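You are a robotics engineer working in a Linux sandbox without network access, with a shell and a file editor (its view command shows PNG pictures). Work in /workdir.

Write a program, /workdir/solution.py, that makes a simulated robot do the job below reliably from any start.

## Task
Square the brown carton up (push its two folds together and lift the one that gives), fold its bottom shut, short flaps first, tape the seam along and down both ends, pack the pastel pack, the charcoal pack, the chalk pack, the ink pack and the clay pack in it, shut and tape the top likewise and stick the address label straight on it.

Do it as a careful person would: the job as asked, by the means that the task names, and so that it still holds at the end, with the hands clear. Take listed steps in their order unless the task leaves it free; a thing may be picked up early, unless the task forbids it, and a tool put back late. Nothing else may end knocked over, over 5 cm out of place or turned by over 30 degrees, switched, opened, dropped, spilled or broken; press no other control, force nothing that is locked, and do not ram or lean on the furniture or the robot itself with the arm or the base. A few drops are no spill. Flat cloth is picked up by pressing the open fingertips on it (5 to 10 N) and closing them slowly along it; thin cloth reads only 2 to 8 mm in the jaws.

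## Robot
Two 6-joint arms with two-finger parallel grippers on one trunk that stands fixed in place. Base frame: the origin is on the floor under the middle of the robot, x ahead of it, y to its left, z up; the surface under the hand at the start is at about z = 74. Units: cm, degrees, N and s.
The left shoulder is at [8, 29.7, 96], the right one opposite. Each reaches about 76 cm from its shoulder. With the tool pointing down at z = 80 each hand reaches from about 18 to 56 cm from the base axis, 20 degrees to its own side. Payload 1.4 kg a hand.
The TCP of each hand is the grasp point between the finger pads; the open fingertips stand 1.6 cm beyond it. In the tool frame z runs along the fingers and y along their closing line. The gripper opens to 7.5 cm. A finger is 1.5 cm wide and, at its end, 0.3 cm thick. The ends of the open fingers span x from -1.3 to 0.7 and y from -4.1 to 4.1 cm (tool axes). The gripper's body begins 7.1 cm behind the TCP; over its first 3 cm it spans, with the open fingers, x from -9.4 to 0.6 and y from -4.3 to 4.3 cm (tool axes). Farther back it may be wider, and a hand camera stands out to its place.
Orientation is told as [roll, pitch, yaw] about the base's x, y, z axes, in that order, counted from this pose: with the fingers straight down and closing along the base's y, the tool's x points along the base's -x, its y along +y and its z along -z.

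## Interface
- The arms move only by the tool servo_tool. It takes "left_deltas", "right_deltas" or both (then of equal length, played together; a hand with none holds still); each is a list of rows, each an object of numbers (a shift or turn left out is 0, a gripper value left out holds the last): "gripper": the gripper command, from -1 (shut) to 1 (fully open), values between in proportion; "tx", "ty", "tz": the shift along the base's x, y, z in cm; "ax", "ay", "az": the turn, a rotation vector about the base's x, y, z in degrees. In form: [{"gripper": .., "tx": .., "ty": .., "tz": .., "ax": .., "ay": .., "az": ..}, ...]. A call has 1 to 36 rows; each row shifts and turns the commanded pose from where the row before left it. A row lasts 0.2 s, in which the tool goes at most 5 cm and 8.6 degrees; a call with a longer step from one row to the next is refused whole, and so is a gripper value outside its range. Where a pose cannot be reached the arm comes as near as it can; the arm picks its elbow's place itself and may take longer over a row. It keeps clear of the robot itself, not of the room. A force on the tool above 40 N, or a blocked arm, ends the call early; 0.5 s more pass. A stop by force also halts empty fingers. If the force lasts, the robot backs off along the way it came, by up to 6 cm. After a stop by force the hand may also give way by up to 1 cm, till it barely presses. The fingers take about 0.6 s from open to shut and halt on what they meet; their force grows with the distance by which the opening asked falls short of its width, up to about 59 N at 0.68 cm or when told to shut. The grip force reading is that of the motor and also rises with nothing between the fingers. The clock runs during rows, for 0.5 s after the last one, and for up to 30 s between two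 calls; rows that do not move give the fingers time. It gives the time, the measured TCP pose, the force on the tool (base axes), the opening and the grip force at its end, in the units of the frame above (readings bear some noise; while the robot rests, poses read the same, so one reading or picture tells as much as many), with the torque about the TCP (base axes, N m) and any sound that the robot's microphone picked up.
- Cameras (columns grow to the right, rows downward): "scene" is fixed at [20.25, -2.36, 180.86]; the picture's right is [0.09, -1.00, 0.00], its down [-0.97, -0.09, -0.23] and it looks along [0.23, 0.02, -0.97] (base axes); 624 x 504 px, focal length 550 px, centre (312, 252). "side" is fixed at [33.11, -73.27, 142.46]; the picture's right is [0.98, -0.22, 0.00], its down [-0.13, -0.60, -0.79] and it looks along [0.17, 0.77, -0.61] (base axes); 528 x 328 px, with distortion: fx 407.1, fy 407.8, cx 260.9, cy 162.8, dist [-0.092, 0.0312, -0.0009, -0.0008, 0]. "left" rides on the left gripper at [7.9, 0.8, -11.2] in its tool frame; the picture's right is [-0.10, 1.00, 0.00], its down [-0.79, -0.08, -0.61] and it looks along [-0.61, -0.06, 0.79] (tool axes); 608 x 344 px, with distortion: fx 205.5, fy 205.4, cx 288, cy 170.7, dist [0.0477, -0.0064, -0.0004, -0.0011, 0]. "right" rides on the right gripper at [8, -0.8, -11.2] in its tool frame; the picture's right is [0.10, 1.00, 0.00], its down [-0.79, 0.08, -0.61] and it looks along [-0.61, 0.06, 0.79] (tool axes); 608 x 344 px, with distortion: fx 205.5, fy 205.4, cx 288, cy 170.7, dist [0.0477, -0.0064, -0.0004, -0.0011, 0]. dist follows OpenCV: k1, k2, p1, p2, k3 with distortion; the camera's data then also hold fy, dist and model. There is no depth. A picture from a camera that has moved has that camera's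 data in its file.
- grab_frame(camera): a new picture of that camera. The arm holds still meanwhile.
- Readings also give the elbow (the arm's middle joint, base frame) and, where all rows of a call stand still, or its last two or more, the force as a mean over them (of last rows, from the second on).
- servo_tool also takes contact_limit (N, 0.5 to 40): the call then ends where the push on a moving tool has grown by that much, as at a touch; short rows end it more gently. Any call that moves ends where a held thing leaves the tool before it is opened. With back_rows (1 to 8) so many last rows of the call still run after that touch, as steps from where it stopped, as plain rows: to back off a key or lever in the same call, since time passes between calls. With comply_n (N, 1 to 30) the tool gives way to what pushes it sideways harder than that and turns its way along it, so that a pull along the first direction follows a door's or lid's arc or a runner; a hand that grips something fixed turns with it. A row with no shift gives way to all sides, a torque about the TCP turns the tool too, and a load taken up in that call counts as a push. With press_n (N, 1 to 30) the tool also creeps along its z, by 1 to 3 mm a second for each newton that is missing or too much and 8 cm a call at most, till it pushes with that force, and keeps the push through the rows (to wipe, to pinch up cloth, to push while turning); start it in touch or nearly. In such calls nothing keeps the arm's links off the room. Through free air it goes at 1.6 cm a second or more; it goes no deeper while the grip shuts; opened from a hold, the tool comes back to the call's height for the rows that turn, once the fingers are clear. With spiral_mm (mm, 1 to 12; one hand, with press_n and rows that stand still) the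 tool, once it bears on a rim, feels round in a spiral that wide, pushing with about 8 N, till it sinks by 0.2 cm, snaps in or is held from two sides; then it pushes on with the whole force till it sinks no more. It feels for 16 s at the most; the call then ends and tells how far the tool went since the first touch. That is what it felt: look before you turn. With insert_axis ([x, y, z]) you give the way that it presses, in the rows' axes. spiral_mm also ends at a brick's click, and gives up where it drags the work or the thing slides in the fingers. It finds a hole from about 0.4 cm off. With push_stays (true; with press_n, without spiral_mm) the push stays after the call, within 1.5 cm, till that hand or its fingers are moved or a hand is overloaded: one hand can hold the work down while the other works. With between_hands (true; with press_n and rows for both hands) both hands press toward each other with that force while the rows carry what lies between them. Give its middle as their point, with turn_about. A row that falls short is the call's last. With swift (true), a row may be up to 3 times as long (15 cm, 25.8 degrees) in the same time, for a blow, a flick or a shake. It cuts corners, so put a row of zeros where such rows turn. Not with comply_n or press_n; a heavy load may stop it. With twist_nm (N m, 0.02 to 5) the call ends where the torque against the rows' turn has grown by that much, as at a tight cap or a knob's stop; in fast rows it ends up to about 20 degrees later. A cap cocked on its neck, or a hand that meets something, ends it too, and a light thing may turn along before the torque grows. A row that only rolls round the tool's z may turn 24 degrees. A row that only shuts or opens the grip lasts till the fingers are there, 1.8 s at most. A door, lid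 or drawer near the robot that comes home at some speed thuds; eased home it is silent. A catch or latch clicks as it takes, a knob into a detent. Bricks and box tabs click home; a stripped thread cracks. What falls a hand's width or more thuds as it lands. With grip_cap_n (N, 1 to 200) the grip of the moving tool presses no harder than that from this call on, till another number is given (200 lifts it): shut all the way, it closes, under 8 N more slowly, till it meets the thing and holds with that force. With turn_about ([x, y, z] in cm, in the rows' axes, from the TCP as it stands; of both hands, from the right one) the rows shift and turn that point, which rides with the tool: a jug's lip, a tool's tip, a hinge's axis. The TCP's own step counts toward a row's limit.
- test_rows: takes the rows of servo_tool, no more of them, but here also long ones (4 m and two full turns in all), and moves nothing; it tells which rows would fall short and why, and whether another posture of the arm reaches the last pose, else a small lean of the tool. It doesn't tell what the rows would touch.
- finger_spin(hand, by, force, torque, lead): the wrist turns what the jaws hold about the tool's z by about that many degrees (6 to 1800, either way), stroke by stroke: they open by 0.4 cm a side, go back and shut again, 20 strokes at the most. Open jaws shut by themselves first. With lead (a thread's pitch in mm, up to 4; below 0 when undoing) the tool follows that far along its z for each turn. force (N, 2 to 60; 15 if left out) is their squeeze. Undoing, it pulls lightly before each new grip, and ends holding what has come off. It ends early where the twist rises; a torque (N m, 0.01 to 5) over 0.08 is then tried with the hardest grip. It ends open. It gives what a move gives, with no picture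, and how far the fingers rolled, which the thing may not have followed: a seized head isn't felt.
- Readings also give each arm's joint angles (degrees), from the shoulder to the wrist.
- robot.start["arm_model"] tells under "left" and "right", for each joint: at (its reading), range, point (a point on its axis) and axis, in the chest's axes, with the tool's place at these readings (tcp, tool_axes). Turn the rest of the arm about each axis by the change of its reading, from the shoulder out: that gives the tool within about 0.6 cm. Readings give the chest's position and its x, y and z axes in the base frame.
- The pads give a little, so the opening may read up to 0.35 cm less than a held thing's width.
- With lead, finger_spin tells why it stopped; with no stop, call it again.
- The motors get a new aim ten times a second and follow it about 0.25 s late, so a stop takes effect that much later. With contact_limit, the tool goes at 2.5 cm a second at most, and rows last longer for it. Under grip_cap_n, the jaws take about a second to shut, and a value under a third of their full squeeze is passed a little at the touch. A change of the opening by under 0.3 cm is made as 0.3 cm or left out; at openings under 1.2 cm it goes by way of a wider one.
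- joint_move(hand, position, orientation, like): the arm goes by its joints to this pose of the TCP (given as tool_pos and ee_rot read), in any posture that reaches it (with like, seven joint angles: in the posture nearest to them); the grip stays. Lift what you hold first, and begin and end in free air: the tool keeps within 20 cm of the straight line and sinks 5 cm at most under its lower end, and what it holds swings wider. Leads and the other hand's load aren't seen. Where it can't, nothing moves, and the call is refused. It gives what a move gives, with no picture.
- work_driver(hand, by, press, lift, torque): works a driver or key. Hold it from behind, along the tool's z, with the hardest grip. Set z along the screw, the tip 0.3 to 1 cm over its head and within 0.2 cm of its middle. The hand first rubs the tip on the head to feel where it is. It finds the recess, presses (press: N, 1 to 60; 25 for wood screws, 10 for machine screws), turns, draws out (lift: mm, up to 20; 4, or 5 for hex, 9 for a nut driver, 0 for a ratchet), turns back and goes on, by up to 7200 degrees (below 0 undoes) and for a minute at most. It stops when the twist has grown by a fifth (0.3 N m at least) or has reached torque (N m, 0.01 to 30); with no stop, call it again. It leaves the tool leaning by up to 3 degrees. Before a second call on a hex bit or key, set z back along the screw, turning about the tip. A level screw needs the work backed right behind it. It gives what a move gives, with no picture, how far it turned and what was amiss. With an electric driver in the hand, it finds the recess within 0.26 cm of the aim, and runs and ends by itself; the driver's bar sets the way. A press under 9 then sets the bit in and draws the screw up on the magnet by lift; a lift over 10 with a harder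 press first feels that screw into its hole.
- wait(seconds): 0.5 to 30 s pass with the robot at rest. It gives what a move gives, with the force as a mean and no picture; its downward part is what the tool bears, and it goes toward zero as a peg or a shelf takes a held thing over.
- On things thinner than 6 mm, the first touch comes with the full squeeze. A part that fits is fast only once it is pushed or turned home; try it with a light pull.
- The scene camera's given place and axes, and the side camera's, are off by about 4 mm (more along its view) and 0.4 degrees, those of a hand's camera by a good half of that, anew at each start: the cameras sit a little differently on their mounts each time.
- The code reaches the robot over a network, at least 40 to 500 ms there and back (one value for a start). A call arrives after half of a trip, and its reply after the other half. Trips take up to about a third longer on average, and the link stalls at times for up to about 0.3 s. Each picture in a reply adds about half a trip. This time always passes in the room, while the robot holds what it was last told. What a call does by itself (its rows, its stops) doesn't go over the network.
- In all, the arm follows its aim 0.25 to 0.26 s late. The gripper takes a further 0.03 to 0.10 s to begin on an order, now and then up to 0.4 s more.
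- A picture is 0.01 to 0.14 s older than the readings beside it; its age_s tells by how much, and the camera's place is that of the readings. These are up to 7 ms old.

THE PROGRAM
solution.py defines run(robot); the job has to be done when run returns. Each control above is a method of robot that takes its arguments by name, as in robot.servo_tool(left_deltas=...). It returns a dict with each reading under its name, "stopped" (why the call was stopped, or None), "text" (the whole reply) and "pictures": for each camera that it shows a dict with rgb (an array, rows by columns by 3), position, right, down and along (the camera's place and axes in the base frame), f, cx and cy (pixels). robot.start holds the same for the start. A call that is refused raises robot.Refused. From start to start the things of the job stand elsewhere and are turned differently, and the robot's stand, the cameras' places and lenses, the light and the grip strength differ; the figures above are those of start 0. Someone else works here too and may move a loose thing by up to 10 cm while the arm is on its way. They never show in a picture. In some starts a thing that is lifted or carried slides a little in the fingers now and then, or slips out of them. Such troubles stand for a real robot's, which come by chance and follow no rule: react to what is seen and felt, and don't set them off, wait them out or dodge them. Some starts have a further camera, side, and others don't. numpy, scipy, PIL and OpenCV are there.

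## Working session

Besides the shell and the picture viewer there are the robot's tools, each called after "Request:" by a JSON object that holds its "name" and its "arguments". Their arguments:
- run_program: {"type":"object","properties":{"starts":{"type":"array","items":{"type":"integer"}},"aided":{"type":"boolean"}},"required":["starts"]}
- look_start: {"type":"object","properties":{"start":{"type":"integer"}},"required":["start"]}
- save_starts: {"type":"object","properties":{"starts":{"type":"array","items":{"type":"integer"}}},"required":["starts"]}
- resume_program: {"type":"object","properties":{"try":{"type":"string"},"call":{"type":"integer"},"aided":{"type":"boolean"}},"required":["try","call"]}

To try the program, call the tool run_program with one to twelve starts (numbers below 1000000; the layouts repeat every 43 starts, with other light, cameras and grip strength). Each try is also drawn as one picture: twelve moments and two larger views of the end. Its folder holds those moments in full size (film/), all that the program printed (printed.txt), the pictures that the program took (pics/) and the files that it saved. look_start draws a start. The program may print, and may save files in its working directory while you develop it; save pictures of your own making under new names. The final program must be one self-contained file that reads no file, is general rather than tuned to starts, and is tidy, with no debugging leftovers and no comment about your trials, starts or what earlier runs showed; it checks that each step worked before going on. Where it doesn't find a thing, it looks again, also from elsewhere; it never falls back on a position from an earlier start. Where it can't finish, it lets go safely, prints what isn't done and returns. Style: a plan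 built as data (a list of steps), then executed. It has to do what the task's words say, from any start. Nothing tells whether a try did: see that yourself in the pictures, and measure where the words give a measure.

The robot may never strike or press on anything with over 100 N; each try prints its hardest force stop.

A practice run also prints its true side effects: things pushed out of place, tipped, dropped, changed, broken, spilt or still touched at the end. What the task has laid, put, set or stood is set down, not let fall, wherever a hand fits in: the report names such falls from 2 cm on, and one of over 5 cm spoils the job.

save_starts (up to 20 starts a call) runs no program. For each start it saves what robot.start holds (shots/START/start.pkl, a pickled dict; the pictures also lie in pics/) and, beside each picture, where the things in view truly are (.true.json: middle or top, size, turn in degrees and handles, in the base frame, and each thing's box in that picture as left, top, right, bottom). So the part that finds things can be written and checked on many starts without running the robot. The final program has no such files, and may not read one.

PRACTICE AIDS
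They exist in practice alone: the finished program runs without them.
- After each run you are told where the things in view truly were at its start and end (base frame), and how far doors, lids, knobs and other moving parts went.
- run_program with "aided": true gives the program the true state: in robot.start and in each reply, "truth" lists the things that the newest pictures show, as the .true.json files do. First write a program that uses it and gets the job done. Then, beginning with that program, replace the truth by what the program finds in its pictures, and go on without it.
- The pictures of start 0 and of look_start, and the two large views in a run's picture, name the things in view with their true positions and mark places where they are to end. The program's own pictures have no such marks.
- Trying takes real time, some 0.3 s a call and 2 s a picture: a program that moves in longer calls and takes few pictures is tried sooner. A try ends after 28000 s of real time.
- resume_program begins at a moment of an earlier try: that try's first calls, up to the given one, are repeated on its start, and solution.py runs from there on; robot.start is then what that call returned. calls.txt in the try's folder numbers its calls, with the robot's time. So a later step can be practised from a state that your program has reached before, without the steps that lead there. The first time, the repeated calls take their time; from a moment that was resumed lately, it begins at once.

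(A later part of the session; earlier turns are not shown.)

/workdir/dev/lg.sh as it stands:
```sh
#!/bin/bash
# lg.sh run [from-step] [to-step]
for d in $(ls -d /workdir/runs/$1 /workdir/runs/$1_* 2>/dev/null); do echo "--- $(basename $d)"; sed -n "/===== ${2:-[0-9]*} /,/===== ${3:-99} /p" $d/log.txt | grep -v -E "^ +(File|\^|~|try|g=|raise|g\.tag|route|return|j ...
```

```bash
cd /workdir; wc -l parts/*; cat parts/p7*
```

```text
    99 parts/p0_head.py
   362 parts/p1_motion.py
   157 parts/p2_sight.py
   244 parts/p3_things.py
   227 parts/p4_job.py
   307 parts/p5_square.py
   312 parts/p6_flaps.py
   415 parts/p7_tape.py
   265 parts/p8_packs.py
   207 parts/p9_plan.py
  2595 total


# ---------------------------------------------------------------- the tape gun; a grasp is the hand's pose in the gun's axes

def handle_grasp(side, along, deep, pitch, spin):
    """A grasp from a side of the handle, given as an angle round it from its top."""
    return compose((0 * Z, turn(X, side)), (vec(along, 0, -deep), turn(Y, pitch) @ turn(Z, spin) @ DOWN))


def grasp_side(grasp):
    _, y, z = grasp[1][:, 2]
    return round(heading(vec(-z, y)) / 90) % 4 * 90


PLAIN, REVERSED = handle_grasp(0, 1.5, 0.8, 0, 0), handle_grasp(0, 5, 0.8, -25, 180)
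# For a grasp from each side, the pitch and roll with which the gun is let go: it comes to lie flat, or from upside down to stand on edge.
LAID = {0: (0, 0), 90: (0, -18), 180: (-6, -96), 270: (0, 18)}
CLEARING = -28  # how far to the side the table is free, between the carton and the cloth
LEG_CONTRAST, SEAM_CONTRAST = 0.17, 0.07
GUN_BALLS = np.array([(*ROLL, 5.5), (23.3, -3, 1.3, 1.8), (23.3, -3, -1.3, 1.8), (19.5, 0, 0, 2.7)] + [(x, 0, 0, 1.5) for x in (-5, -2, 1, 4)])


def gun_grip(place, grasp, up=0):
    return shifted(compose(gun_pose(place), grasp), up * Z)


def drawn_off(pose, by):
    """The pose moved upwards as far as that is square to its closing line."""
    closing = pose[1][:, 1]
    return shifted(pose, by * unit(Z - closing[2] * closing))


def in_hand(grasp, points):
    return (points - grasp[0]) @ grasp[1]


def carrying(pose, grasp, weight=4.5, force=0 * Z):
    """The aim that makes up for the gun's weight and pushes its roller with a force."""
    loads = ((GUN_WEIGHT_AT, weight * Z), (ROLLER, force))
    q = sum(inverse("right", *pushing("right", pose, in_hand(grasp, spot), load))[0] for spot, load in loads) - inverse("right", *pose)[0]
    return forward("right", np.clip(q, JOINT_LOW + 1, JOINT_HIGH - 1))[:2]


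def gun_room(job, place, grasp):
    return job.room("right", [drawn_off(gun_grip(place, grasp), by) for by in (0, 8)], 6, ("table", "gun"))


def suits(job, place, grasp):
    joints, gap = gun_room(job, place, grasp)
    return len(place) == 3 and joints > 0 and gap > (0.5 if job.failures else -1)


def choose_grasp(job):
    """The grasp for the gun as it lies, if there is one."""
    def cost(way):
        side, along, deep, pitch, _ = way
        return abs(wrap(side)) / 40 + abs(along - 3) / 3 - 2.5 * deep + abs(pitch) / 30

    def strain(way):
        pose = gun_grip(place, handle_grasp(*way))
        joints, gap = job.room("right", [drawn_off(pose, by) for by in (0, 3, 7)], 7, ("gun handle", "cloth"))
        return 0.3 * max(0, 12 - joints) + 4 * max(0, -gap) + 3 * abs(pose[1][2, 1]) if joints > 1 and gap > -0.7 else np.inf

    place = job.find("gun")
    for grasp in (PLAIN, REVERSED):
        if suits(job, place, grasp):
            return grasp
    sides = [side for side in LAID if (gun_pose(place)[1] @ turn(X, side))[2, 2] > 0.25]
    way = cheapest(product(sides, (0, 1.8, 3.5), (0.8, 0.3, -0.3), range(-60, 61, 15), (0, 180)), cost, strain)
    return way and handle_grasp(*way)


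def drag_gun(job):
    """Draws a gun whose handle the hand cannot get at towards the open, with the fingertips on its roll."""
    def poses(lean):
        return [placing(TIP, point, leaning(*lean)) for point in (top + 4 * Z, top, top + way)]

    def mark(lean):
        joints, gap = job.room("right", poses(lean), 0, ("gun",))
        return min(joints / 4, 2) + min(gap, 2) - lean[1] / 20

    point, rotation = gun_pose(job.places["gun"])
    top = point + rotation @ ROLL + 2.8 / max(abs(rotation[2, 2]), 0.53) * Z
    way = vec(job.work[0], CLEARING, top[2]) - top
    way *= min(1, 11 / norm(way))
    over, down, end = poses(max(product(range(-90, 91, 15), range(0, 43, 7), (-100, -50, 0, 50, 100)), key=mark))
    job.travel("right", over, width=0, hold=1)
    job.line("right", down, pushing("right", down, TIP, -9 * Z), pushing("right", end, TIP, 4 * unit(way) - 9 * Z), speed=1, hold=2)
    dbg(job, "dragged", top, job.pose("right")[0] - end[0], end[1][:, 2])
    job.line("right", job.pose("right"), shifted(job.pose("right"), 6 * Z), speed=1.5)
    job.note("gun", job.places["gun"] + np.r_[way, 0, 0, 0][:len(job.places["gun"])])


def take_gun(job, grasp):
    for _ in range(3):
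        known = job.places["gun"]
        job.travel("right", drawn_off(gun_grip(known, grasp), 6), width=6 if len(known) == 3 else 7, hold=2)
        for camera in ("right", "scene") if len(known) == 3 else ():
            if (place := find_gun(job.view(camera), known)) is not None:
                dbg(job, "seek", "gun", place)
                job.note("gun", place)
                break
        if norm(job.places["gun"][:2] - known[:2]) < 2.5:
            break
    pose = gun_grip(job.places["gun"], grasp)
    if margin("right", drawn_off(pose, 4), pose) < 0:
        pose = pose[0], gun_grip(known, grasp)[1]
    over = drawn_off(pose, 4)
    job.line("right", over, hold=1)
    job.settle("right", over[0], 0.3, 1)
    job.shift("right", pose[0] - over[0], speed=1.5, hold=1)
    job.settle("right", pose[0], 0.25)
    job.grip("right", 0, grip_cap_n=200)
    dbg(job, "gun taken", job.width("right"), grasp[0], grasp[1][:, 2], grasp[1][:, 0], job.pose("right")[0] - pose[0], "truth")
    if not 1.7 < job.width("right") < 3.9:
        raise Failed("the fingers missed the gun's handle")
    job.forget("gun")
    job.places.setdefault("gun home", job.places["gun"][:3])
    job.grasp = grasp
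    job.hold("right", "gun", np.c_[in_hand(grasp, GUN_BALLS[:, :3]), GUN_BALLS[:, 3]])
    job.line("right", *[carrying(shifted(pose, up * Z), grasp) for up in (2.5, 7)], speed=1.5)
    dbg(job, "lifted", "gun")


def put_gun(job, place):
    job.travel("right", carrying(gun_grip(place, job.grasp, 7), job.grasp))
    job.line("right", carrying(gun_grip(place, job.grasp, 2.5), job.grasp), speed=1.5)
    job.line("right", gun_grip(place, job.grasp, 0.2), speed=0.6, hold=1)
    dbg(job, "gun down", vec(*place), job.pose("right")[0] - gun_grip(place, job.grasp)[0])
    job.grip("right", 6)
    job.hold("right", None)
    job.note("gun", place)
    job.line("right", drawn_off(gun_grip(place, job.grasp), 7))


def choose_gun_place(job):
    """A place beside the work where the gun lies turned so far that the hand can take it either way round."""
    def cost(place):
        centres = on(place, GUN_BALLS[:, :3], GUN_Z)
        gap = min((block_distance(job.solids[name], centres) - GUN_BALLS[:, 3]).min() for name in ("cloth", "feeder"))
        gap = min(gap, (norm(centres[:, :2] - job.work) - GUN_BALLS[:, 3]).min() - 16, centres[0, 0] - job.front - 4, place[0] - job.front,
                  *[(block_distance(solid, centres) - GUN_BALLS[:, 3]).min() - 2.5 for solid in in_the_way])
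        return 0.1 * norm((place - job.places["gun"][:3]) * (1, 1, 0.3)) + 3 * max(0, 3 - gap)

    def strain(place):
        rooms = [gun_room(job, place, grasp) for grasp in (PLAIN, REVERSED)]
        return sum(0.5 * max(0, 14 - joints) + 3 * max(0, 1.5 - gap) for joints, gap in rooms)

    flat = choose_flat_place(job, "gun")
    in_the_way = (job.solids["carton"], standing(flat, (37.5, 25, 1.2)), standing(flat, (41, 14, 6)), block(lying_spot(job) - 6 * Y, (12.5, 12, 16)))
    return cheapest([vec(x, y, yaw) for x in range(20, 54, 2) for y in range(-52, -24, 2) for yaw in range(25, 95, 7)], cost, strain)


def choose_lay_place(job):
    """Where the gun in the hand can be let go: at its rest, or else on the way there."""
    def cost(place):
        centres = on(place, np.vstack([GUN_BALLS[:, :3], GUN_BALLS[:, :3] * (1, -1, 1)]), GUN_Z)
        gap = min((block_distance(solid, centres) - np.tile(GUN_BALLS[:, 3], 2)).min() for name, solid in job.solids.items() if name != "table")
        gap = min(gap, centres[:, 0].min() - job.front - 2)
        return 0.2 * abs(centres[:, 1] - CLEARING).max() + 2 * max(0, 3 - gap) + max(0, abs(norm(place[:2] - arm_base("right")[:2]) - 35) - 9)

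    def strain(place):
        pose = gun_grip(place, job.grasp)
        joints, gap = job.room("right", [pose, drawn_off(pose, 7), carrying(shifted(pose, 7 * Z), job.grasp)], 6, ("table",))
        centres, radii = arm_balls("right", inverse("right", *pose)[0], hand_balls(3))
        return 0.5 * max(0, 10 - joints) + 30 * (joints < 1) + 3 * max(0, 1.5 - gap) + 5 * max(0, TABLE + 0.5 - (centres[:, 2] - radii).min())

    rest, attitude = job.places["gun rest"], LAID[grasp_side(job.grasp)]
    if not any(attitude) and gun_room(job, rest, job.grasp)[0] > 0:
        return rest
    rise = -over_table(gun_shape((0, 0, 0, 0, *attitude)))
    return cheapest([vec(*spot, rise, *attitude) for spot in product(range(24, 57, 4), range(-50, -17, 4), range(0, 360, 15))], cost, strain)


def rest_gun(job):
    """Lays the gun at its rest. One that has fallen is taken as it lies and laid down better, as often as that takes."""
    for _ in range(6):
        if not job.held["right"] and (grasp := choose_grasp(job)):
            take_gun(job, grasp)
        if job.held["right"]:
            put_gun(job, choose_lay_place(job))
        else:
            drag_gun(job)
        if job.places["gun"] is job.places["gun rest"]:
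            return
        job.park("right")
    raise Failed("the gun does not come to lie flat")


def fetch_gun(job, grasp):
    if not suits(job, job.find("gun"), grasp):
        rest_gun(job)
    take_gun(job, grasp)


def turn_gun(job):
    """Lays the gun so that the hand can take it the way that taping needs."""
    job.places["gun rest"] = choose_gun_place(job)
    rest_gun(job)


def return_gun(job):
    home = job.places["gun home"]
    fetch_gun(job, PLAIN)
    put_gun(job, home)
    job.park("right")
    place = job.find("gun")
    if len(place) > 3 or norm(place[:2] - home[:2]) > 3 or abs(wrap(place[2] - home[2])) > 15:
        raise Failed("the gun is not back at its place")


def seam_pose(job, up, s=7.8):
    along = axes(job.places["carton"])[0]
    return placing(FACE, at_height(job.places["carton"], job.crease + LID + up) + s * along, frame(-sin(40) * along - cos(40) * Z, along))


def hold_seam(job):
    """Presses both long flaps flat with the open fingers of the left hand."""
    for _ in range(3):
        job.travel("left", seam_pose(job, 8), width=OPEN, hold=1)
        if not job.moved("carton"):
            break
    if astray(job.places["carton"][:3], vec(*job.work, TAPING_YAW)) > 2.2:
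        raise Failed("the carton has been moved")
    job.line("left", seam_pose(job, 4.5), hold=1)
    job.settle("left", seam_pose(job, 4.5)[0])
    correction, force = 0 * Z, 10 if job.flaps["near"] == 90 else 17
    for up, share, width in ((3, 0.3, OPEN), (2, 0.55, OPEN), (1, 0.77, OPEN), (0.3, 1, OPEN), (0, 1, 6.2), (0, 1, 5)):
        job.line("left", pushing("left", shifted(seam_pose(job, up), correction), FACE, -share * force * Z), width=width, speed=1)
        error = job.pose("left")[0] - seam_pose(job, up)[0]
        correction -= 0.6 * error * (1, 1, 0)
        dbg(job, "seam", error @ np.array([*axes(job.places["carton"]), Z]).T, "truth")
        if norm(error[:2]) > 3 or up + error[2] < -1.5:
            raise Failed("the fingers slid off the long flaps")
    gap = on(job.places["carton"], [(s, b, LID) for s in (-3.4, 0) for b in (-4.5, 4.5)], job.crease)
    inside, count = job.view().share([gap], "mat", "green", "blue", "red")
    dbg(job, "lid", 100 * inside, count)
    if error[2] > 1.5 or count > 200 and inside > 0.15:
        raise Failed("a long flap stayed open", back=2)


def find_held_gun(view, gun, along, across):
    """How far across the roller is seen from where a pose of the gun puts it."""
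    def placed(values, points):
        return gun[0] + gun[1] @ ROLL + values[0] * along + values[1] * across + (points - ROLL) @ (turn(along, values[2]) @ gun[1]).T

    face = 2.5 * np.sign((view.origin - gun[0]) @ gun[1][:, 2])
    hub, roll, roller = disc(ROLL, 3.6, face, face), disc(ROLL, 5.3, -2.4, 2.4), disc(ROLLER, 1.2, face, face)
    layers = [(lambda values: [placed(values, hub)], view.weights(-1, red=1)),
              (lambda values: [placed(values, roll)], view.weights(red=0.5, orange=1, yellow=1, mat=-1)),
              (lambda values: [placed(values, roller)], view.weights(-1, dark=1, grey=0.5, orange=0))]
    best = view.fit(layers, [(s, b, 0) for s in (-2, 0, 2) for b in (-2, 0, 2)], (1, 1, 3), lambda values: 2 * values[2] ** 2)
    share, count = view.share([placed(best, roll)], "red", "orange", "yellow")
    dbg(view, best, share, count)
    return (placed(best, ROLLER) - placed(0 * best, ROLLER)) @ across if share > 0.4 and count > 250 else None


class Roller:
    """Guides the gun's roller in the plane of the seam: s along it from the carton's middle, up from the lid.

    The gun's weight makes it hang towards the robot: by the lag, which the joints read, and by an offset, which they do not.
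    """

    def __init__(self, job):
        self.job, self.lag, self.offset = job, 0, -0.7
        self.origin = at_height(job.places["carton"], job.crease + LID)
        self.along, self.across = axes(job.places["carton"])

    def sight(self, trust):
        """Looks how far to the side the gun hangs in the hand."""
        seen = find_held_gun(self.job.view(), compose(self.job.pose("right"), undo(REVERSED)), self.along, self.across)
        dbg(self.job, "sight", seen, self.offset)
        if seen is not None:
            self.offset += trust * (np.clip(seen, -3.5, 2) - self.offset)

    def aim(self, s, up, tilt, ahead=0, lift=0):
        """The hand's aim; the gun is held a little steeper where the wrist would meet the robot's body."""
        point = self.origin + s * self.along + up * Z + (0.6 * self.lag - self.offset) * self.across
        for steep in range(0, 9):
            gun = placing(ROLLER, point, frame(-self.across, -cos(tilt + steep) * self.along - sin(tilt + steep) * Z))
            aim = carrying(compose(gun, REVERSED), REVERSED, 2.5, ahead * self.along + lift * Z)
            if body_gap("right", told("right", *aim, self.job.errors["right"]), hand_balls(2)) > 1.4:
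                break
        return aim

    def go(self, *steps, speed=0.8):
        """Goes through steps of (s, up, the gun's tilt, force ahead, force up), and tells where the roller is."""
        self.job.line("right", *[self.aim(*step) for step in steps], speed=speed, spin=4)
        at = self.job.spot("right", in_hand(REVERSED, ROLLER)) - self.origin
        dbg(self.job, "roller", vec(*steps[-1]), vec(at @ self.along, at[2], at @ self.across), self.lag, None, "roller")
        if abs(at @ self.along - steps[-1][0]) < 2:
            self.lag = np.clip(0.6 * self.lag - self.offset - at @ self.across, -4, 4)
        return at @ self.along, at[2]


def tape_up_first_end(job, roller):
    """Rolls up the far end wall and over its edge. Where no tape is heard to run, it starts again a little to one side."""
    job.travel("right", roller.aim(-17, 6, 45), hold=2)
    place = job.places["carton"]
    if not job.failures and job.moved("carton", 2.2):
        raise Failed("the carton has been moved")
    job.note("carton", place)
    roller.sight(0.8)
    roller.go((-16.5, 5, 60), (-15.5, 3.5, 76), speed=2)
    roller.go((-16, -2.5, 76), speed=2)
    roller.offset += 0.7 * (job.crease == UPRIGHT)
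    low = -8.7 - roller.go((-15.7, -2.5, 76))[1]
    for roller.offset, last in zip(roller.offset + vec(0, -1.3, 1.3, 0), (False, False, False, True)):
        roller.go((-15.7, -2.5, 76), (-15.5, low, 76))
        wall, up = roller.go((-12.6, low, 76, 3), (-12.6, low, 76, 7))
        job.sounds, roller.lag = "", roller.lag - 0.8
        for height in np.arange(up + 2, 8, 1.2):
            s, up = roller.go((wall, height, np.interp(up, (-4, 0), (76, 71)), 6 if up < -1.5 else 4.5, 3))
            if s > wall + 1 or not last and up > -1.8 and "rip" not in job.sounds:
                break
        if s > wall + 1:
            break
    job.sounds, roller.origin = "", roller.origin + np.clip(up - 2.2, 0, 4) * Z
    roller.origin += np.clip(roller.go((wall + 2, 1.7, 69), (wall + 2, 1.2, 69, 0, -6))[1] - 1.2, -1.5, 0) * Z
    for s in np.linspace(wall + 2, -4.6, 4)[1:]:
        if roller.go((s, 1.2, 69, 0.5, -7))[0] < s - 3:
            raise Failed("the roller did not get over the first edge")
    if "snap" in job.sounds or "rip" not in job.sounds:
        raise Failed("the tape does not run")


def anchor_pose(job, up, aside=4.2):
    return placing(TIP, on(job.places["carton"], (-3, -aside, 0.4 + up), job.crease + LID), leaning(268, 62, 0))


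def tape_down_second_end(job, roller):
    job.line("left", seam_pose(job, 0.5, 9.3), seam_pose(job, 3, 11), seam_pose(job, 4, 15), speed=1.5)
    job.shift("left", vec(3, 14, 0))
    for s in (-1, 2.5, 6):
        roller.go((s, 1.2, 60 - 2 * s, 0.5, -7))
        roller.sight(0.4)
    job.travel("left", anchor_pose(job, 3), width=3, hold=1)
    job.settle("left", anchor_pose(job, 3)[0], 0.3, 1)
    job.line("left", anchor_pose(job, 0), pushing("left", anchor_pose(job, 0), TIP, -18 * Z), speed=0.9)
    edge, level = roller.go((7, 1.2, 38, 0, -8))
    for goal in np.arange(7.8, 17, 0.8):
        s, up = roller.go((goal, 1.2, 38, 0, np.interp(edge, (8, 9.5), (-8, -5.5))))
        if up < level - 1:
            break
        if up > level - 0.4:
            edge = s
    for up in (-0.7, 0, 0.7):
        if roller.go((edge + 1.6, level + up, 38))[1] > level - 2.8:
            break
    for up, force in ((-2.1, 4), (-2.1, 9), (-3.5, 10), (-5.2, 10), (-6.8, 10)):
        if roller.go((edge + 0.9, level + up, 38, -force))[1] > level - 0.8:
            raise Failed("the roller slipped back over the edge")
    roller.go((edge + 0.9, -5.5, 55, -7))
    roller.go((edge + 2.5, -5, 57))
    dbg(job, "cut", "truth")
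    job.line("left", anchor_pose(job, 0), anchor_pose(job, 3, 7.5), speed=2)
    dbg(job, "anchor off", "truth")
    job.travel("left", ASIDE)
    dbg(job, "aside", "truth")
    roller.go((edge + 3, 7, 55), (edge - 2, 11, 52), speed=2)
    dbg(job, "gun off", "truth")


def tape(job):
    if "gun handle" not in job.solids:
        rest_gun(job)
    steer(job, TAPING_YAW + 2)
    fetch_gun(job, REVERSED)
    job.find("carton")
    hold_seam(job)
    flaps, job.flaps = job.flaps, dict.fromkeys(FLAPS, 90)
    job.note("carton", job.places["carton"])
    job.moved("carton")
    roller = Roller(job)
    try:
        tape_up_first_end(job, roller)
    except Failed:
        job.flaps = flaps
        raise
    tape_down_second_end(job, roller)


def contrast(view, centre, along, across):
    """How much more orange, and how much glossier, a spot is than the card on both sides of it; nothing is known of a hidden spot."""
    tones = []
    for aside in (0, -5, 5):
        seen = view.outline([centre + aside * across + np.array([(0.6 * a * along + b * across) for a in (-1, 1) for b in (-1, 1)])]) > 0
        seen &= view.colours != HIDDEN
        tones.append(np.log(np.median(view.rgb[seen], 0) + 4) if seen.sum() > 5 else np.full(3, np.nan))
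    red, _, blue = tones[0] - (tones[1] + tones[2]) / 2
    return red - blue, red


def tape_leg(job, hand):
    """The contrasts down a hand's end of the carton, seen with that hand's camera."""
    place = job.places["carton"]
    along, across = axes(place)
    job.travel(hand, Clamp(job, job.crease + 2, 56, 0, 0).pose(hand, place, 4), width=0, hold=1)
    view, edge = job.view(hand), at_height(place, job.crease + LID) + SIDE[hand] * HALF_LONG * along
    dbg(job, hand, vec(*[100 * max(contrast(view, edge - down * Z, Z, across)) for down in range(1, 10)]).round())
    return vec(*[contrast(view, edge - down * Z, Z, across) for down in (1.5, 2.6, 3.7)])


def check_tape(job, yaw):
    """Turns the carton to the hands, and looks down both its ends and along the seam."""
    steer(job, yaw)
    bare = {f"{hand} end": tape_leg(job, hand).max(1) < LEG_CONTRAST for hand in SIDE}
    view, (along, across), top = job.view(), axes(job.places["carton"]), at_height(job.places["carton"], job.crease + LID)
    bare["seam"] = np.max([contrast(view, top + s * along, along, across) for s in range(-9, 10, 2)], 1) < SEAM_CONTRAST
    dbg(job, "tape", 100 * np.max([contrast(view, top + s * along, along, across) for s in range(-9, 10, 2)], 1))
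    if bare["seam"].sum() > 6:
        job.flaps.update(near=53, far=53)
    for name, spots in bare.items():
        if spots.any():
            raise Failed(f"the tape does not cover the {name}", back=2)
```

```bash
cd /workdir; bash dev/lg.sh 146_start97 25 28 | cut -c1-220 | head -220
```

```text
--- 146_start97
===== 25 tape the top
[579 t948] seek carton [40.8 -0.5 158.6 90. ] err [-0.1 -0.5 -0.4] bt52 ft53 lt94 rt98
[580 t948] seek gun [26.2 -46.6 52.9] err [-0.1 -0.8 -0.1]
[582 t954] seek gun [25.9 -46.5 52.1] err [-0.4 -0.7 -0.9]
[586 t960] gun taken 2.2 [5. 0. -0.8] [0.4 0. -0.9] [0.9 -0. 0.4] [0. -0.3 -0.1] 
[587 t962] lifted 
[588 t962] seek carton [40.8 -0.5 158.6 90. ] err [-0. -0.5 nan] bt52 ft53 lt94 rt98
[590 t965] seek carton [40.9 -0.6 158.3 89.2] 
[593 t969] seam [0.9 -0. -0.3] 
[594 t971] seam [1. 0.3 -0.8] 
[595 t972] seam [1. 0.3 -1. ] 
[596 t973] seam [1.1 0.3 -0.8] 
[597 t974] seam [1. -0.2 -0.7] 
[598 t976] seam [0.9 -0.6 -0.7] 
[599 t976] lid 0.0 1012 
[600 t976] seek carton [40.9 -0.6 158.2 88.9] 
[602 t984] seek carton [40.9 -0.6 158.2 89.3] 
[603 t984] sight -2.9 -0.7 
[604 t988] roller [-15.5 3.5 76. ] [-15.4 2.6 1.3] 0 None F [-4. -1.5 -6.3]
[605 t989] roller [-16. -2.5 76. ] [-14.7 -2.8 1.4] 1.1 None F [0.4 0.1 -3.1]
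[606 t990] roller [-15.7 -2.5 76. ] [-14.9 -3.2 1.5] 1.8 None F [1.8 0.8 -4. ]
[607 t992] roller [-15.5 -5.5 76. ] [-14.6 -5.6 1.2] 1.3 None F [0.7 0.4 -3.6]
 SOUND [608] heard: rip
[608 t995] roller [-12.6 -5.5 76. 7. ] [-11.7 -8. 0.9] 1.3 None F [9.8 -2.8 -4.4]
[609 t997] roller [-11.7 -6. 76. 6. 3. ] [-11.8 -7.4 1. ] 0.8 None F [9.8 -2.7 -5. ]
[610 t998] roller [-11.7 -4.8 76. 6. 3. ] [-11.8 -7. 1.2] 1.2 None F [4.9 -3.4 -6. ]
 SOUND [611] heard: rip
[611 t998] roller [-11.7 -3.6 76. 6. 3. ] [-11.9 -5. 2.2] 1.2 None F [5. -2.5 -7.6]
[612 t999] roller [-11.7 -2.4 76. 6. 3. ] [-11.8 -3.7 2. ] 0.3 None F [5.5 -1.8 -6.4]
[613 t1000] roller [-11.7 -1.2 75.6 6. 3. ] [-11.8 -2.4 1.8] -0.1 None F [6.4 -1.6 -6.2]
 SOUND [614] heard: snap, rip
[614 t1001] roller [-11.7 0. 74. 6. 3. ] [-11.8 -1. 1.7] -0.1 None F [5. -3.2 -6.3]
[615 t1003] roller [-11.7 1.2 72.2 4.5 3. ] [-11.8 0.5 2. ] -0.0 None F [2.6 -1.7 -3.9]
[616 t1004] roller [-11.7 2.4 71. 4.5 3. ] [-7.4 1.6 2.9] -0.3 None F [1. -0.5 -2.7]
[617 t1007] roller [-9.7 1.2 69. 0. -6. ] [-9.2 1.3 1.7] -0.3 None F [0.6 1.2 4.3]
[618 t1008] roller [-8. 1.2 69. 0.5 -7. ] [-8.9 1.2 1.7] -0.1 None F [3.5 -0.3 4.2]
[619 t1009] roller [-6.3 1.2 69. 0.5 -7. ] [-7.5 1.3 1.7] -0.1 None F [3.7 0. 4.5]
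[620 t1010] roller [-4.6 1.2 69. 0.5 -7. ] [-6. 1.3 1.7] 0.0 None F [2. 0.4 4.7]
TROUBLE [620] Failed tape:376 > tape_up_first_end:324
Could not tape the top: the tape does not run
 SOUND [624] heard: snap
[627 t1027] gun down [26. -46. 53.] [0.2 -0.7 0.4] 
[629 t1030] rejoin left [-0.1 -0. -0.7] [0.9 0. -0.3] 
[631 t1033] rejoin right [-0.4 0.1 -0.7] [-0. 1.2 0.5] 
===== 25 tape the top
[634 t1036] seek carton [40.5 -7.7 132.6 90.8] err [-0.1 -0.7 -0.4] bt53 ft42 rt98
[637 t1045] seek carton [40.5 -7.7 132.6 90.7] err [-0.1 -0.7 -0.4] bt53 ft42 lt94 rt98
[643 t1053] seek carton [41.1 -0.7 157.8 90.3] 
[643 t1053] steer 42 True 10 [41. 0. 155.] [41. 0. 155.] [41.1 -0.7 157.8] 
[645 t1055] seek carton [40.9 0.2 154.8 91.5] 
[645 t1055] steer 42 True 10 [41. 0. 155.] [40.9 0.6 152.8] [40.9 0.2 154.8] 
[647 t1058] seek carton [40.9 0.3 154.5 90.1] 
[648 t1058] seek gun None 
[651 t1068] seek gun [26.7 -46.4 54.3] err [0.1 -0.8 1.3]
[653 t1073] seek gun [26.2 -46.3 52.7] err [-0.4 -0.7 -0.3]
[657 t1079] gun taken 2.2 [5. 0. -0.8] [0.4 0. -0.9] [0.9 -0. 0.4] [-0. -0. -0.1] 
[658 t1081] lifted 
[659 t1081] seek carton [40.9 0.2 154.4 90. ] 
[661 t1084] seek carton [40.9 0.1 154.5 89.6] 
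[665 t1089] seam [0.8 0.1 -0.3] 
[666 t1091] seam [0.9 0.3 -0.8] 
[667 t1092] seam [0.9 0.2 -1.1] 
[668 t1093] seam [1.1 0.2 -0.9] 
[669 t1094] seam [1. -0.2 -0.7] 
[670 t1095] seam [0.7 -0.5 -0.7] 
[671 t1095] lid 0.0 999 
[672 t1095] seek carton [41.2 0.2 154.3 89.5] 
[674 t1104] sight -2.4 -0.7 
[675 t1107] roller [-15.5 3.5 76. ] [-14.8 2.5 0.8] 0 None F [-5.5 -1. -6.2]
[676 t1108] roller [-16. -2.5 76. ] [-14.7 -2.9 1.1] 1.2 None F [-0.8 0.1 -2.5]
[677 t1109] roller [-15.7 -2.5 76. ] [-14.6 -3.7 1. ] 1.6 None F [1.3 1. -3.4]
[678 t1110] roller [-15.5 -5. 76. ] [-14.4 -5.7 0.8] 1.3 None F [1.3 0.3 -3.1]
 SOUND [679] heard: rip
[679 t1114] roller [-12.6 -5. 76. 7. ] [-11.7 -7.5 0.5] 1.3 None F [10.9 -2.8 -5.1]
[680 t1115] roller [-11.7 -5.5 76. 6. 3. ] [-11.8 -7. 0.8] 0.8 None F [9.7 -2.4 -5.5]
[681 t1116] roller [-11.7 -4.3 76. 6. 3. ] [-11.8 -6.5 1. ] 1.0 None F [6.5 -3.6 -6.2]
 SOUND [682] heard: rip, snap, rip
[682 t1117] roller [-11.7 -3.1 76. 6. 3. ] [-11.8 -4.5 1.7] 0.9 None F [5.3 -2.7 -6.2]
[683 t1118] roller [-11.7 -1.9 76. 6. 3. ] [-11.9 -3.2 1.5] 0.2 None F [4.3 -2.9 -6.8]
[684 t1119] roller [-11.7 -0.7 75. 6. 3. ] [-11.9 -1.9 1.4] -0.1 None F [6.2 -3.5 -7.3]
 SOUND [685] heard: rip
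[685 t1120] roller [-11.7 0.5 73.3 6. 3. ] [-11.9 -0.6 1.5] -0.2 None F [6.4 -3.2 -6. ]
[686 t1122] roller [-11.7 1.7 71.7 4.5 3. ] [-8. 1.4 2.8] -0.3 None F [-0.9 0.7 -2.1]
 SOUND [687] heard: rip
[687 t1125] roller [-9.7 1.2 69. 0. -6. ] [-9. 1.1 1.3] -0.3 None F [1. 1.3 6.1]
[688 t1126] roller [-8. 1.2 69. 0.5 -7. ] [-8.8 1.2 1.3] -0.1 None F [2.7 0.6 4.7]
 SOUND [689] heard: rip
[689 t1127] roller [-6.3 1.2 69. 0.5 -7. ] [-7.4 1.2 1.4] -0.1 None F [3.1 0.5 4.8]
 SOUND [690] heard: rip
[690 t1128] roller [-4.6 1.2 69. 0.5 -7. ] [-5.8 1.2 1.4] -0.1 None F [2.9 1.1 4.9]
 SOUND [693] heard: rip
[693 t1135] roller [-1. 1.2 62. 0.5 -7. ] [-1.3 1.2 1.7] -0.1 None F [2.3 1.1 5.6]
[694 t1135] sight -0.6 -1.3 
 SOUND [695] heard: snap, rip
[695 t1138] roller [2.5 1.2 55. 0.5 -7. ] [2.4 1.3 1.3] -0.4 None F [2.1 2.4 4.2]
[696 t1138] sight -0.6 -1.0 
 SOUND [697] heard: rip
[697 t1140] roller [6. 1.2 48. 0.5 -7. ] [6.3 1.3 0.7] -0.5 None F [1.4 -0.5 4. ]
[698 t1140] sight -1.0 -0.9 
[702 t1151] roller [7. 1.2 38. 0. -8. ] [6.9 1.2 0.7] -0.2 None F [0.8 0.4 6. ]
[703 t1152] roller [7.8 1.2 38. 0. -8. ] [7.2 1.2 0.5] 0.1 None F [1. -1.6 4.9]
[704 t1153] roller [8.6 1.2 38. 0. -8. ] [7.6 1.2 0.4] 0.4 None F [0.4 -2.8 3.9]
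 SOUND [705] heard: rip
[705 t1154] roller [9.4 1.2 38. 0. -8. ] [8.2 1.2 0.3] 0.8 None F [1.5 -3.6 5. ]
[706 t1155] roller [10.2 1.2 38. 0. -7.7] [8.8 1.1 0.4] 1.0 None F [1.4 -2.8 3.6]
[707 t1156] roller [11. 1.2 38. 0. -6.7] [9.7 1.2 0.5] 1.1 None F [1.3 -2.4 3.5]
 SOUND [708] heard: rip
[708 t1157] roller [11.8 1.2 38. 0. -5.5] [10.6 1.2 0.6] 1.1 None F [1.2 -3.2 2.9]
[709 t1158] roller [12.6 1.2 38. 0. -5.5] [11.6 1.2 0.7] 1.0 None F [-0.5 -2.9 1.3]
[710 t1159] roller [13.4 1.2 38. 0. -5.5] [14.9 -2.7 0. ] 0.8 None F [-0.2 -2.2 -4. ]
[711 t1160] roller [13.2 0.5 38. ] [13.9 -1.4 0.6] 1.4 None F [-0.1 -3.5 -3.8]
[712 t1162] roller [12.5 -0.9 38. -4. ] [12.6 -0.9 1.3] 1.2 None F [-2.7 0.5 -3.1]
 SOUND [713] heard: rip
[713 t1163] roller [12.5 -0.9 38. -9. ] [12.2 -1. 1.2] 0.3 None F [-7.4 5.9 -2.5]
 SOUND [714] heard: rip
[714 t1164] roller [12.5 -2.3 38. -10. ] [10.8 -1.8 -0.1] -0.1 None F [-6.3 3.2 -2.4]
[715 t1166] roller [12.5 -4. 38. -10. ] [10.7 -3.5 0.1] 1.0 None F [-7.8 2.6 -2.4]
 SOUND [716] heard: rip, snap, rip
[716 t1167] roller [12.5 -5.6 38. -10. ] [10.7 -4.9 0.4] 1.4 None F [-6.6 3.9 -2. ]
 SOUND [717] heard: snap
[717 t1169] roller [12.5 -5.5 55. -7. ] [10.9 -5.6 1. ] 1.3 None F [-8. 3.9 -2.6]
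[718 t1171] roller [14.1 -5. 57. ] [13.6 -6.8 0.1] 0.7 None F [1. 1.1 -5.1]
[718 t1171] cut 
[719 t1173] anchor off 
[720 t1176] aside 
[721 t1179] roller [9.6 11. 52. ] [10.3 8.1 1. ] 1.3 None F [0.4 0.3 -6.6]
[721 t1179] gun off 
===== 26 lay the gun down again
[724 t1189] gun down [26. -46. 53.] [0.1 -0.4 0.3] 
===== 27 check the top's tape
[727 t1192] seek carton [42.8 -0.8 157.1 89.3] err [0.1 -0.6 -0.9] bt91 ft91 rt98
[730 t1200] seek carton [42.7 -0.9 156.9 89.5] err [0. -0.7 -1.1] bt91 ft91 lt95 rt98
[736 t1207] seek carton [45.1 -1.9 152.1 89.5] err [0.1 -0.7 -0.9] bt91 ft91 lt95 rt98
[736 t1207] steer 42 True 10 [45.5 -2. 147.1] [45.5 -2. 147.1] [45.1 -1.9 152.1] 
[738 t1209] seek carton [45.5 -2. 151.4 89. ] err [0.1 -0.6 -0.6] bt91 ft91 lt95 rt98
[738 t1209] steer 42 True 10 [45.5 -2. 147.1] [45.9 -2. 143.2] [45.5 -2. 151.4] 
[740 t1211] seek carton [45.7 -2. 151.2 89.4] err [0.1 -0.6 -0.8] bt91 ft91 lt95 rt98
[740 t1211] steer 42 True 10 [45.5 -2. 147.1] [45.9 -2. 139.8] [45.7 -2. 151.2] 
[742 t1213] seek carton [45.8 -1.9 151.1 89.4] err [0.1 -0.6 -0.9] bt90 ft91 lt95 rt98
[742 t1213] steer 42 True 10 [45.5 -2. 147.1] [45.8 -1.9 136.6] [45.8 -1.9 151.1] 
[744 t1216] seek carton [45.8 -1.9 151.1 89.4] err [0.1 -0.6 -0.9] bt90 ft91 lt95 rt98
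[747 t1225] seek carton [45.9 -1.9 151.1 89.2] err [0.1 -0.6 -0.9] bt90 ft91 lt95 rt98
[753 t1234] seek carton [41.5 -0.2 113. 89.2] err [0.1 -0.6 -1. ] bt90 ft91 lt95 rt98
[753 t1234] steer 50.0 False 10 [41. 0. 112.] [41. 0. 112.] [41.5 -0.2 113. ] 
[755 t1237] seek carton [41.5 -0.2 112.9 89.2] err [0. -0.6 -1.1] bt90 ft91 lt95 rt98
[758 t1244] seek carton [41.5 -0.3 113.3 89.4] err [0.1 -0.7 -0.7] bt90 ft91 lt95 rt98
[764 t1252] seek carton [40.6 -0. 78.2 90. ] err [0.1 -0.5 0.2] bt90 ft91 lt95 rt98
[764 t1252] steer 42 False 10 [41. 0. 80.] [41. 0. 80.] [40.6 -0. 78.2] 
[766 t1255] seek carton [40.6 -0.1 78.1 88.6] err [0.1 -0.6 0.1] bt90 ft91 lt94 rt98
[768 t1259] left [47. 45. 44. 44. 42. 42. 38. 41. 43.] 
[770 t1262] right [59. 61. 59. 57. 54. 56. 62. 58. 56.] 
[771 t1262] tape [46.8 47.3 44. 3.6 3.5 40.1 37.9 35.4 33.2 32.2] 
TROUBLE [771] Failed check_tape:415
Could not check the top's tape: the tape does not cover the seam
[774 t1267] rejoin left [-0.3 -0.2 -1. ] [-0.5 2. 0.3] 
[776 t1271] rejoin right [-0.2 0.1 -0.8] [-0.8 1. 0. ] 
===== 25 tape the top
[779 t1276] seek carton [40.6 -0.2 78.1 88.5] 
[782 t1286] seek carton [40.6 -0.2 78. 88.6] err [0.1 -0.6 -0. ] bt90 ft91 lt94 rt98
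[788 t1297] seek carton [44.8 1.2 146. 88.6] err [-0. -0.6 -1. ] bt90 ft90 lt94 rt98
[788 t1297] steer 50.0 False 10 [43. -0.5 155. ] [43. -0.5 155. ] [44.8 1.2 146. ] 
[790 t1300] seek carton [45. 1.1 146.4 89.1] err [0.1 -0.7 -0.6] bt90 ft90 lt94 rt98
[793 t1308] seek carton [45. 1.2 146.6 89.3] err [0.1 -0.6 -0.4] bt90 ft90 lt94 rt98
[799 t1316] seek carton [42.2 0.2 160.5 89.3] err [0.1 -0.6 -0.5] bt90 ft90 lt94 rt98
[799 t1316] steer 42 True 10 [41. 0. 155.] [41. 0. 155.] [42.2 0.2 160.5] 
[801 t1318] seek carton [40.9 -0.2 157.6 89.4] err [0.1 -0.6 -0.4] bt90 ft90 lt94 rt98
[801 t1318] steer 42 True 10 [41. 0. 155.] [40.1 -0.2 150.6] [40.9 -0.2 157.6] 
[803 t1320] seek carton [40.9 -0.1 157.6 89.4] err [0.1 -0.5 -0.4] bt90 ft90 lt94 rt98
[803 t1320] steer 42 True 10 [41. 0. 155.] [40.2 -0. 148.5] [40.9 -0.1 157.6] 
[805 t1322] seek carton [40.8 -0.2 158.1 89.2] err [0.1 -0.6 0.1] bt90 ft90 lt94 rt98
[805 t1322] steer 42 True 10 [41. 0. 155.] [40.3 0.1 146.4] [40.8 -0.2 158.1] 
[807 t1325] seek carton [40.8 -0.2 157.3 89.7] err [0. -0.6 -0.7] bt90 ft90 lt94 rt98
[808 t1325] seek gun None 
[811 t1333] seek gun [26.6 -46.5 54.8] err [0. -0.7 0.8]
[813 t1340] seek gun [26.3 -46.5 53.3] err [-0.3 -0.7 -0.7]
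[817 t1346] gun taken 2.2 [5. 0. -0.8] [0.4 0. -0.9] [0.9 -0. 0.4] [0.2 -0.1 -0. ] 
[818 t1348] lifted 
[819 t1348] seek carton [40.8 -0.3 157.4 89.6] err [0.1 -0.7 -0.6] bt90 ft90 rt98
[821 t1352] seek carton [40.8 -0.3 157.6 89.1] err [0. -0.7 -0.4] bt90 ft90 lt94 rt98
[825 t1357] seam [1. 0.3 -0.5] 
[826 t1358] seam [1.4 0.6 -1.4] 
[827 t1359] seam [1.5 0.7 -0.9] 
[828 t1360] seam [0. -0.3 -0.4] 
[829 t1361] seam [-0.1 -0.8 -0.2] 
[830 t1362] seam [-0.4 -0.9 -0.2] 
[831 t1362] lid 0.0 875 
[832 t1362] seek carton [42.2 -1.6 158.5 89.2] err [0. -0.8 -0.5] bt90 ft90 rt98
[834 t1371] sight -2.6 -0.7 
[835 t1374] roller [-15.5 3.5 76. ] [-15.5 2.7 1.4] 0 None F [-5. -0.8 -6.1]
[836 t1376] roller [-16. -2.5 76. ] [-14.8 -2.8 1.4] 0.8 None F [-0.2 0. -3.1]
[837 t1376] roller [-15.7 -2.5 76. ] [-14.6 -3.7 1.2] 1.3 None F [1.5 1.8 -2.6]
[838 t1378] roller [-15.5 -5. 76. ] [-14.4 -5.8 1. ] 1.1 None F [1.5 1.1 -2. ]
 SOUND [839] heard: rip
[839 t1381] roller [-12.6 -5. 76. 7. ] [-11.7 -7.6 0.7] 1.2 None F [10.7 -1.8 -5.3]
[840 t1383] roller [-11.7 -5.6 76. 6. 3. ] [-11.7 -6.7 1.1] 0.7 None F [9.1 -2.5 -5.3]
 SOUND [841] heard: rip
[841 t1384] roller [-11.7 -4.4 76. 6. 3. ] [-11.8 -6.1 1.4] 0.8 None F [7.4 -3.5 -5.8]
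 SOUND [842] heard: snap, rip
[842 t1385] roller [-11.7 -3.2 76. 6. 3. ] [-11.8 -4.7 1.6] 0.6 None F [5.5 -2.4 -6.4]
 SOUND [843] heard: rip
[843 t1386] roller [-11.7 -2. 76. 6. 3. ] [-11.8 -3.4 1.6] 0.3 None F [5.1 -2.1 -5.6]
[844 t1387] roller [-11.7 -0.8 75.2 6. 3. ] [-11.8 -2. 1.6] 0.1 None F [5.5 -3.3 -6.8]
 SOUND [845] heard: rip
[845 t1388] roller [-11.7 0.4 73.5 6. 3. ] [-11.8 -0.6 1.7] -0.0 None F [6.6 -3.5 -5.3]
[846 t1389] roller [-11.7 1.6 71.8 4.5 3. ] [-7.7 1.3 3. ] -0.2 None F [-1. 0.3 -3.3]
[847 t1392] roller [-9.7 1.2 69. 0. -6. ] [-8.8 1.1 1.7] -0.2 None F [2.7 0. 5.3]
[848 t1393] roller [-8. 1.2 69. 0.5 -7. ] [-8.4 1.1 1.6] -0.3 None F [3.4 1.6 5.5]
 SOUND [849] heard: rip
[849 t1395] roller [-6.3 1.2 69. 0.5 -7. ] [-7.2 1.1 1.5] -0.3 None F [3.7 0.8 5.1]
 SOUND [850] heard: rip
[850 t1396] roller [-4.6 1.2 69. 0.5 -7. ] [-5.6 1.1 1.6] -0.1 None F [4.3 0.2 4.4]
 SOUND [853] heard: rip
[853 t1402] roller [-1. 1.2 62. 0.5 -7. ] [-1.2 1.2 1.6] -0.1 None F [4.1 0.5 4.3]
[854 t1402] sight -0.4 -1.5 
 SOUND [855] heard: snap, rip
[855 t1405] roller [2.5 1.2 55. 0.5 -7. ] [2.4 1.2 1.4] -0.1 None F [2.2 1.5 3.9]
[856 t1405] sight -0.6 -1.1 
 SOUND [857] heard: rip
[857 t1408] roller [6. 1.2 48. 0.5 -7. ] [6.1 1.2 1. ] -0.3 None F [1.9 2.8 4.3]
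```

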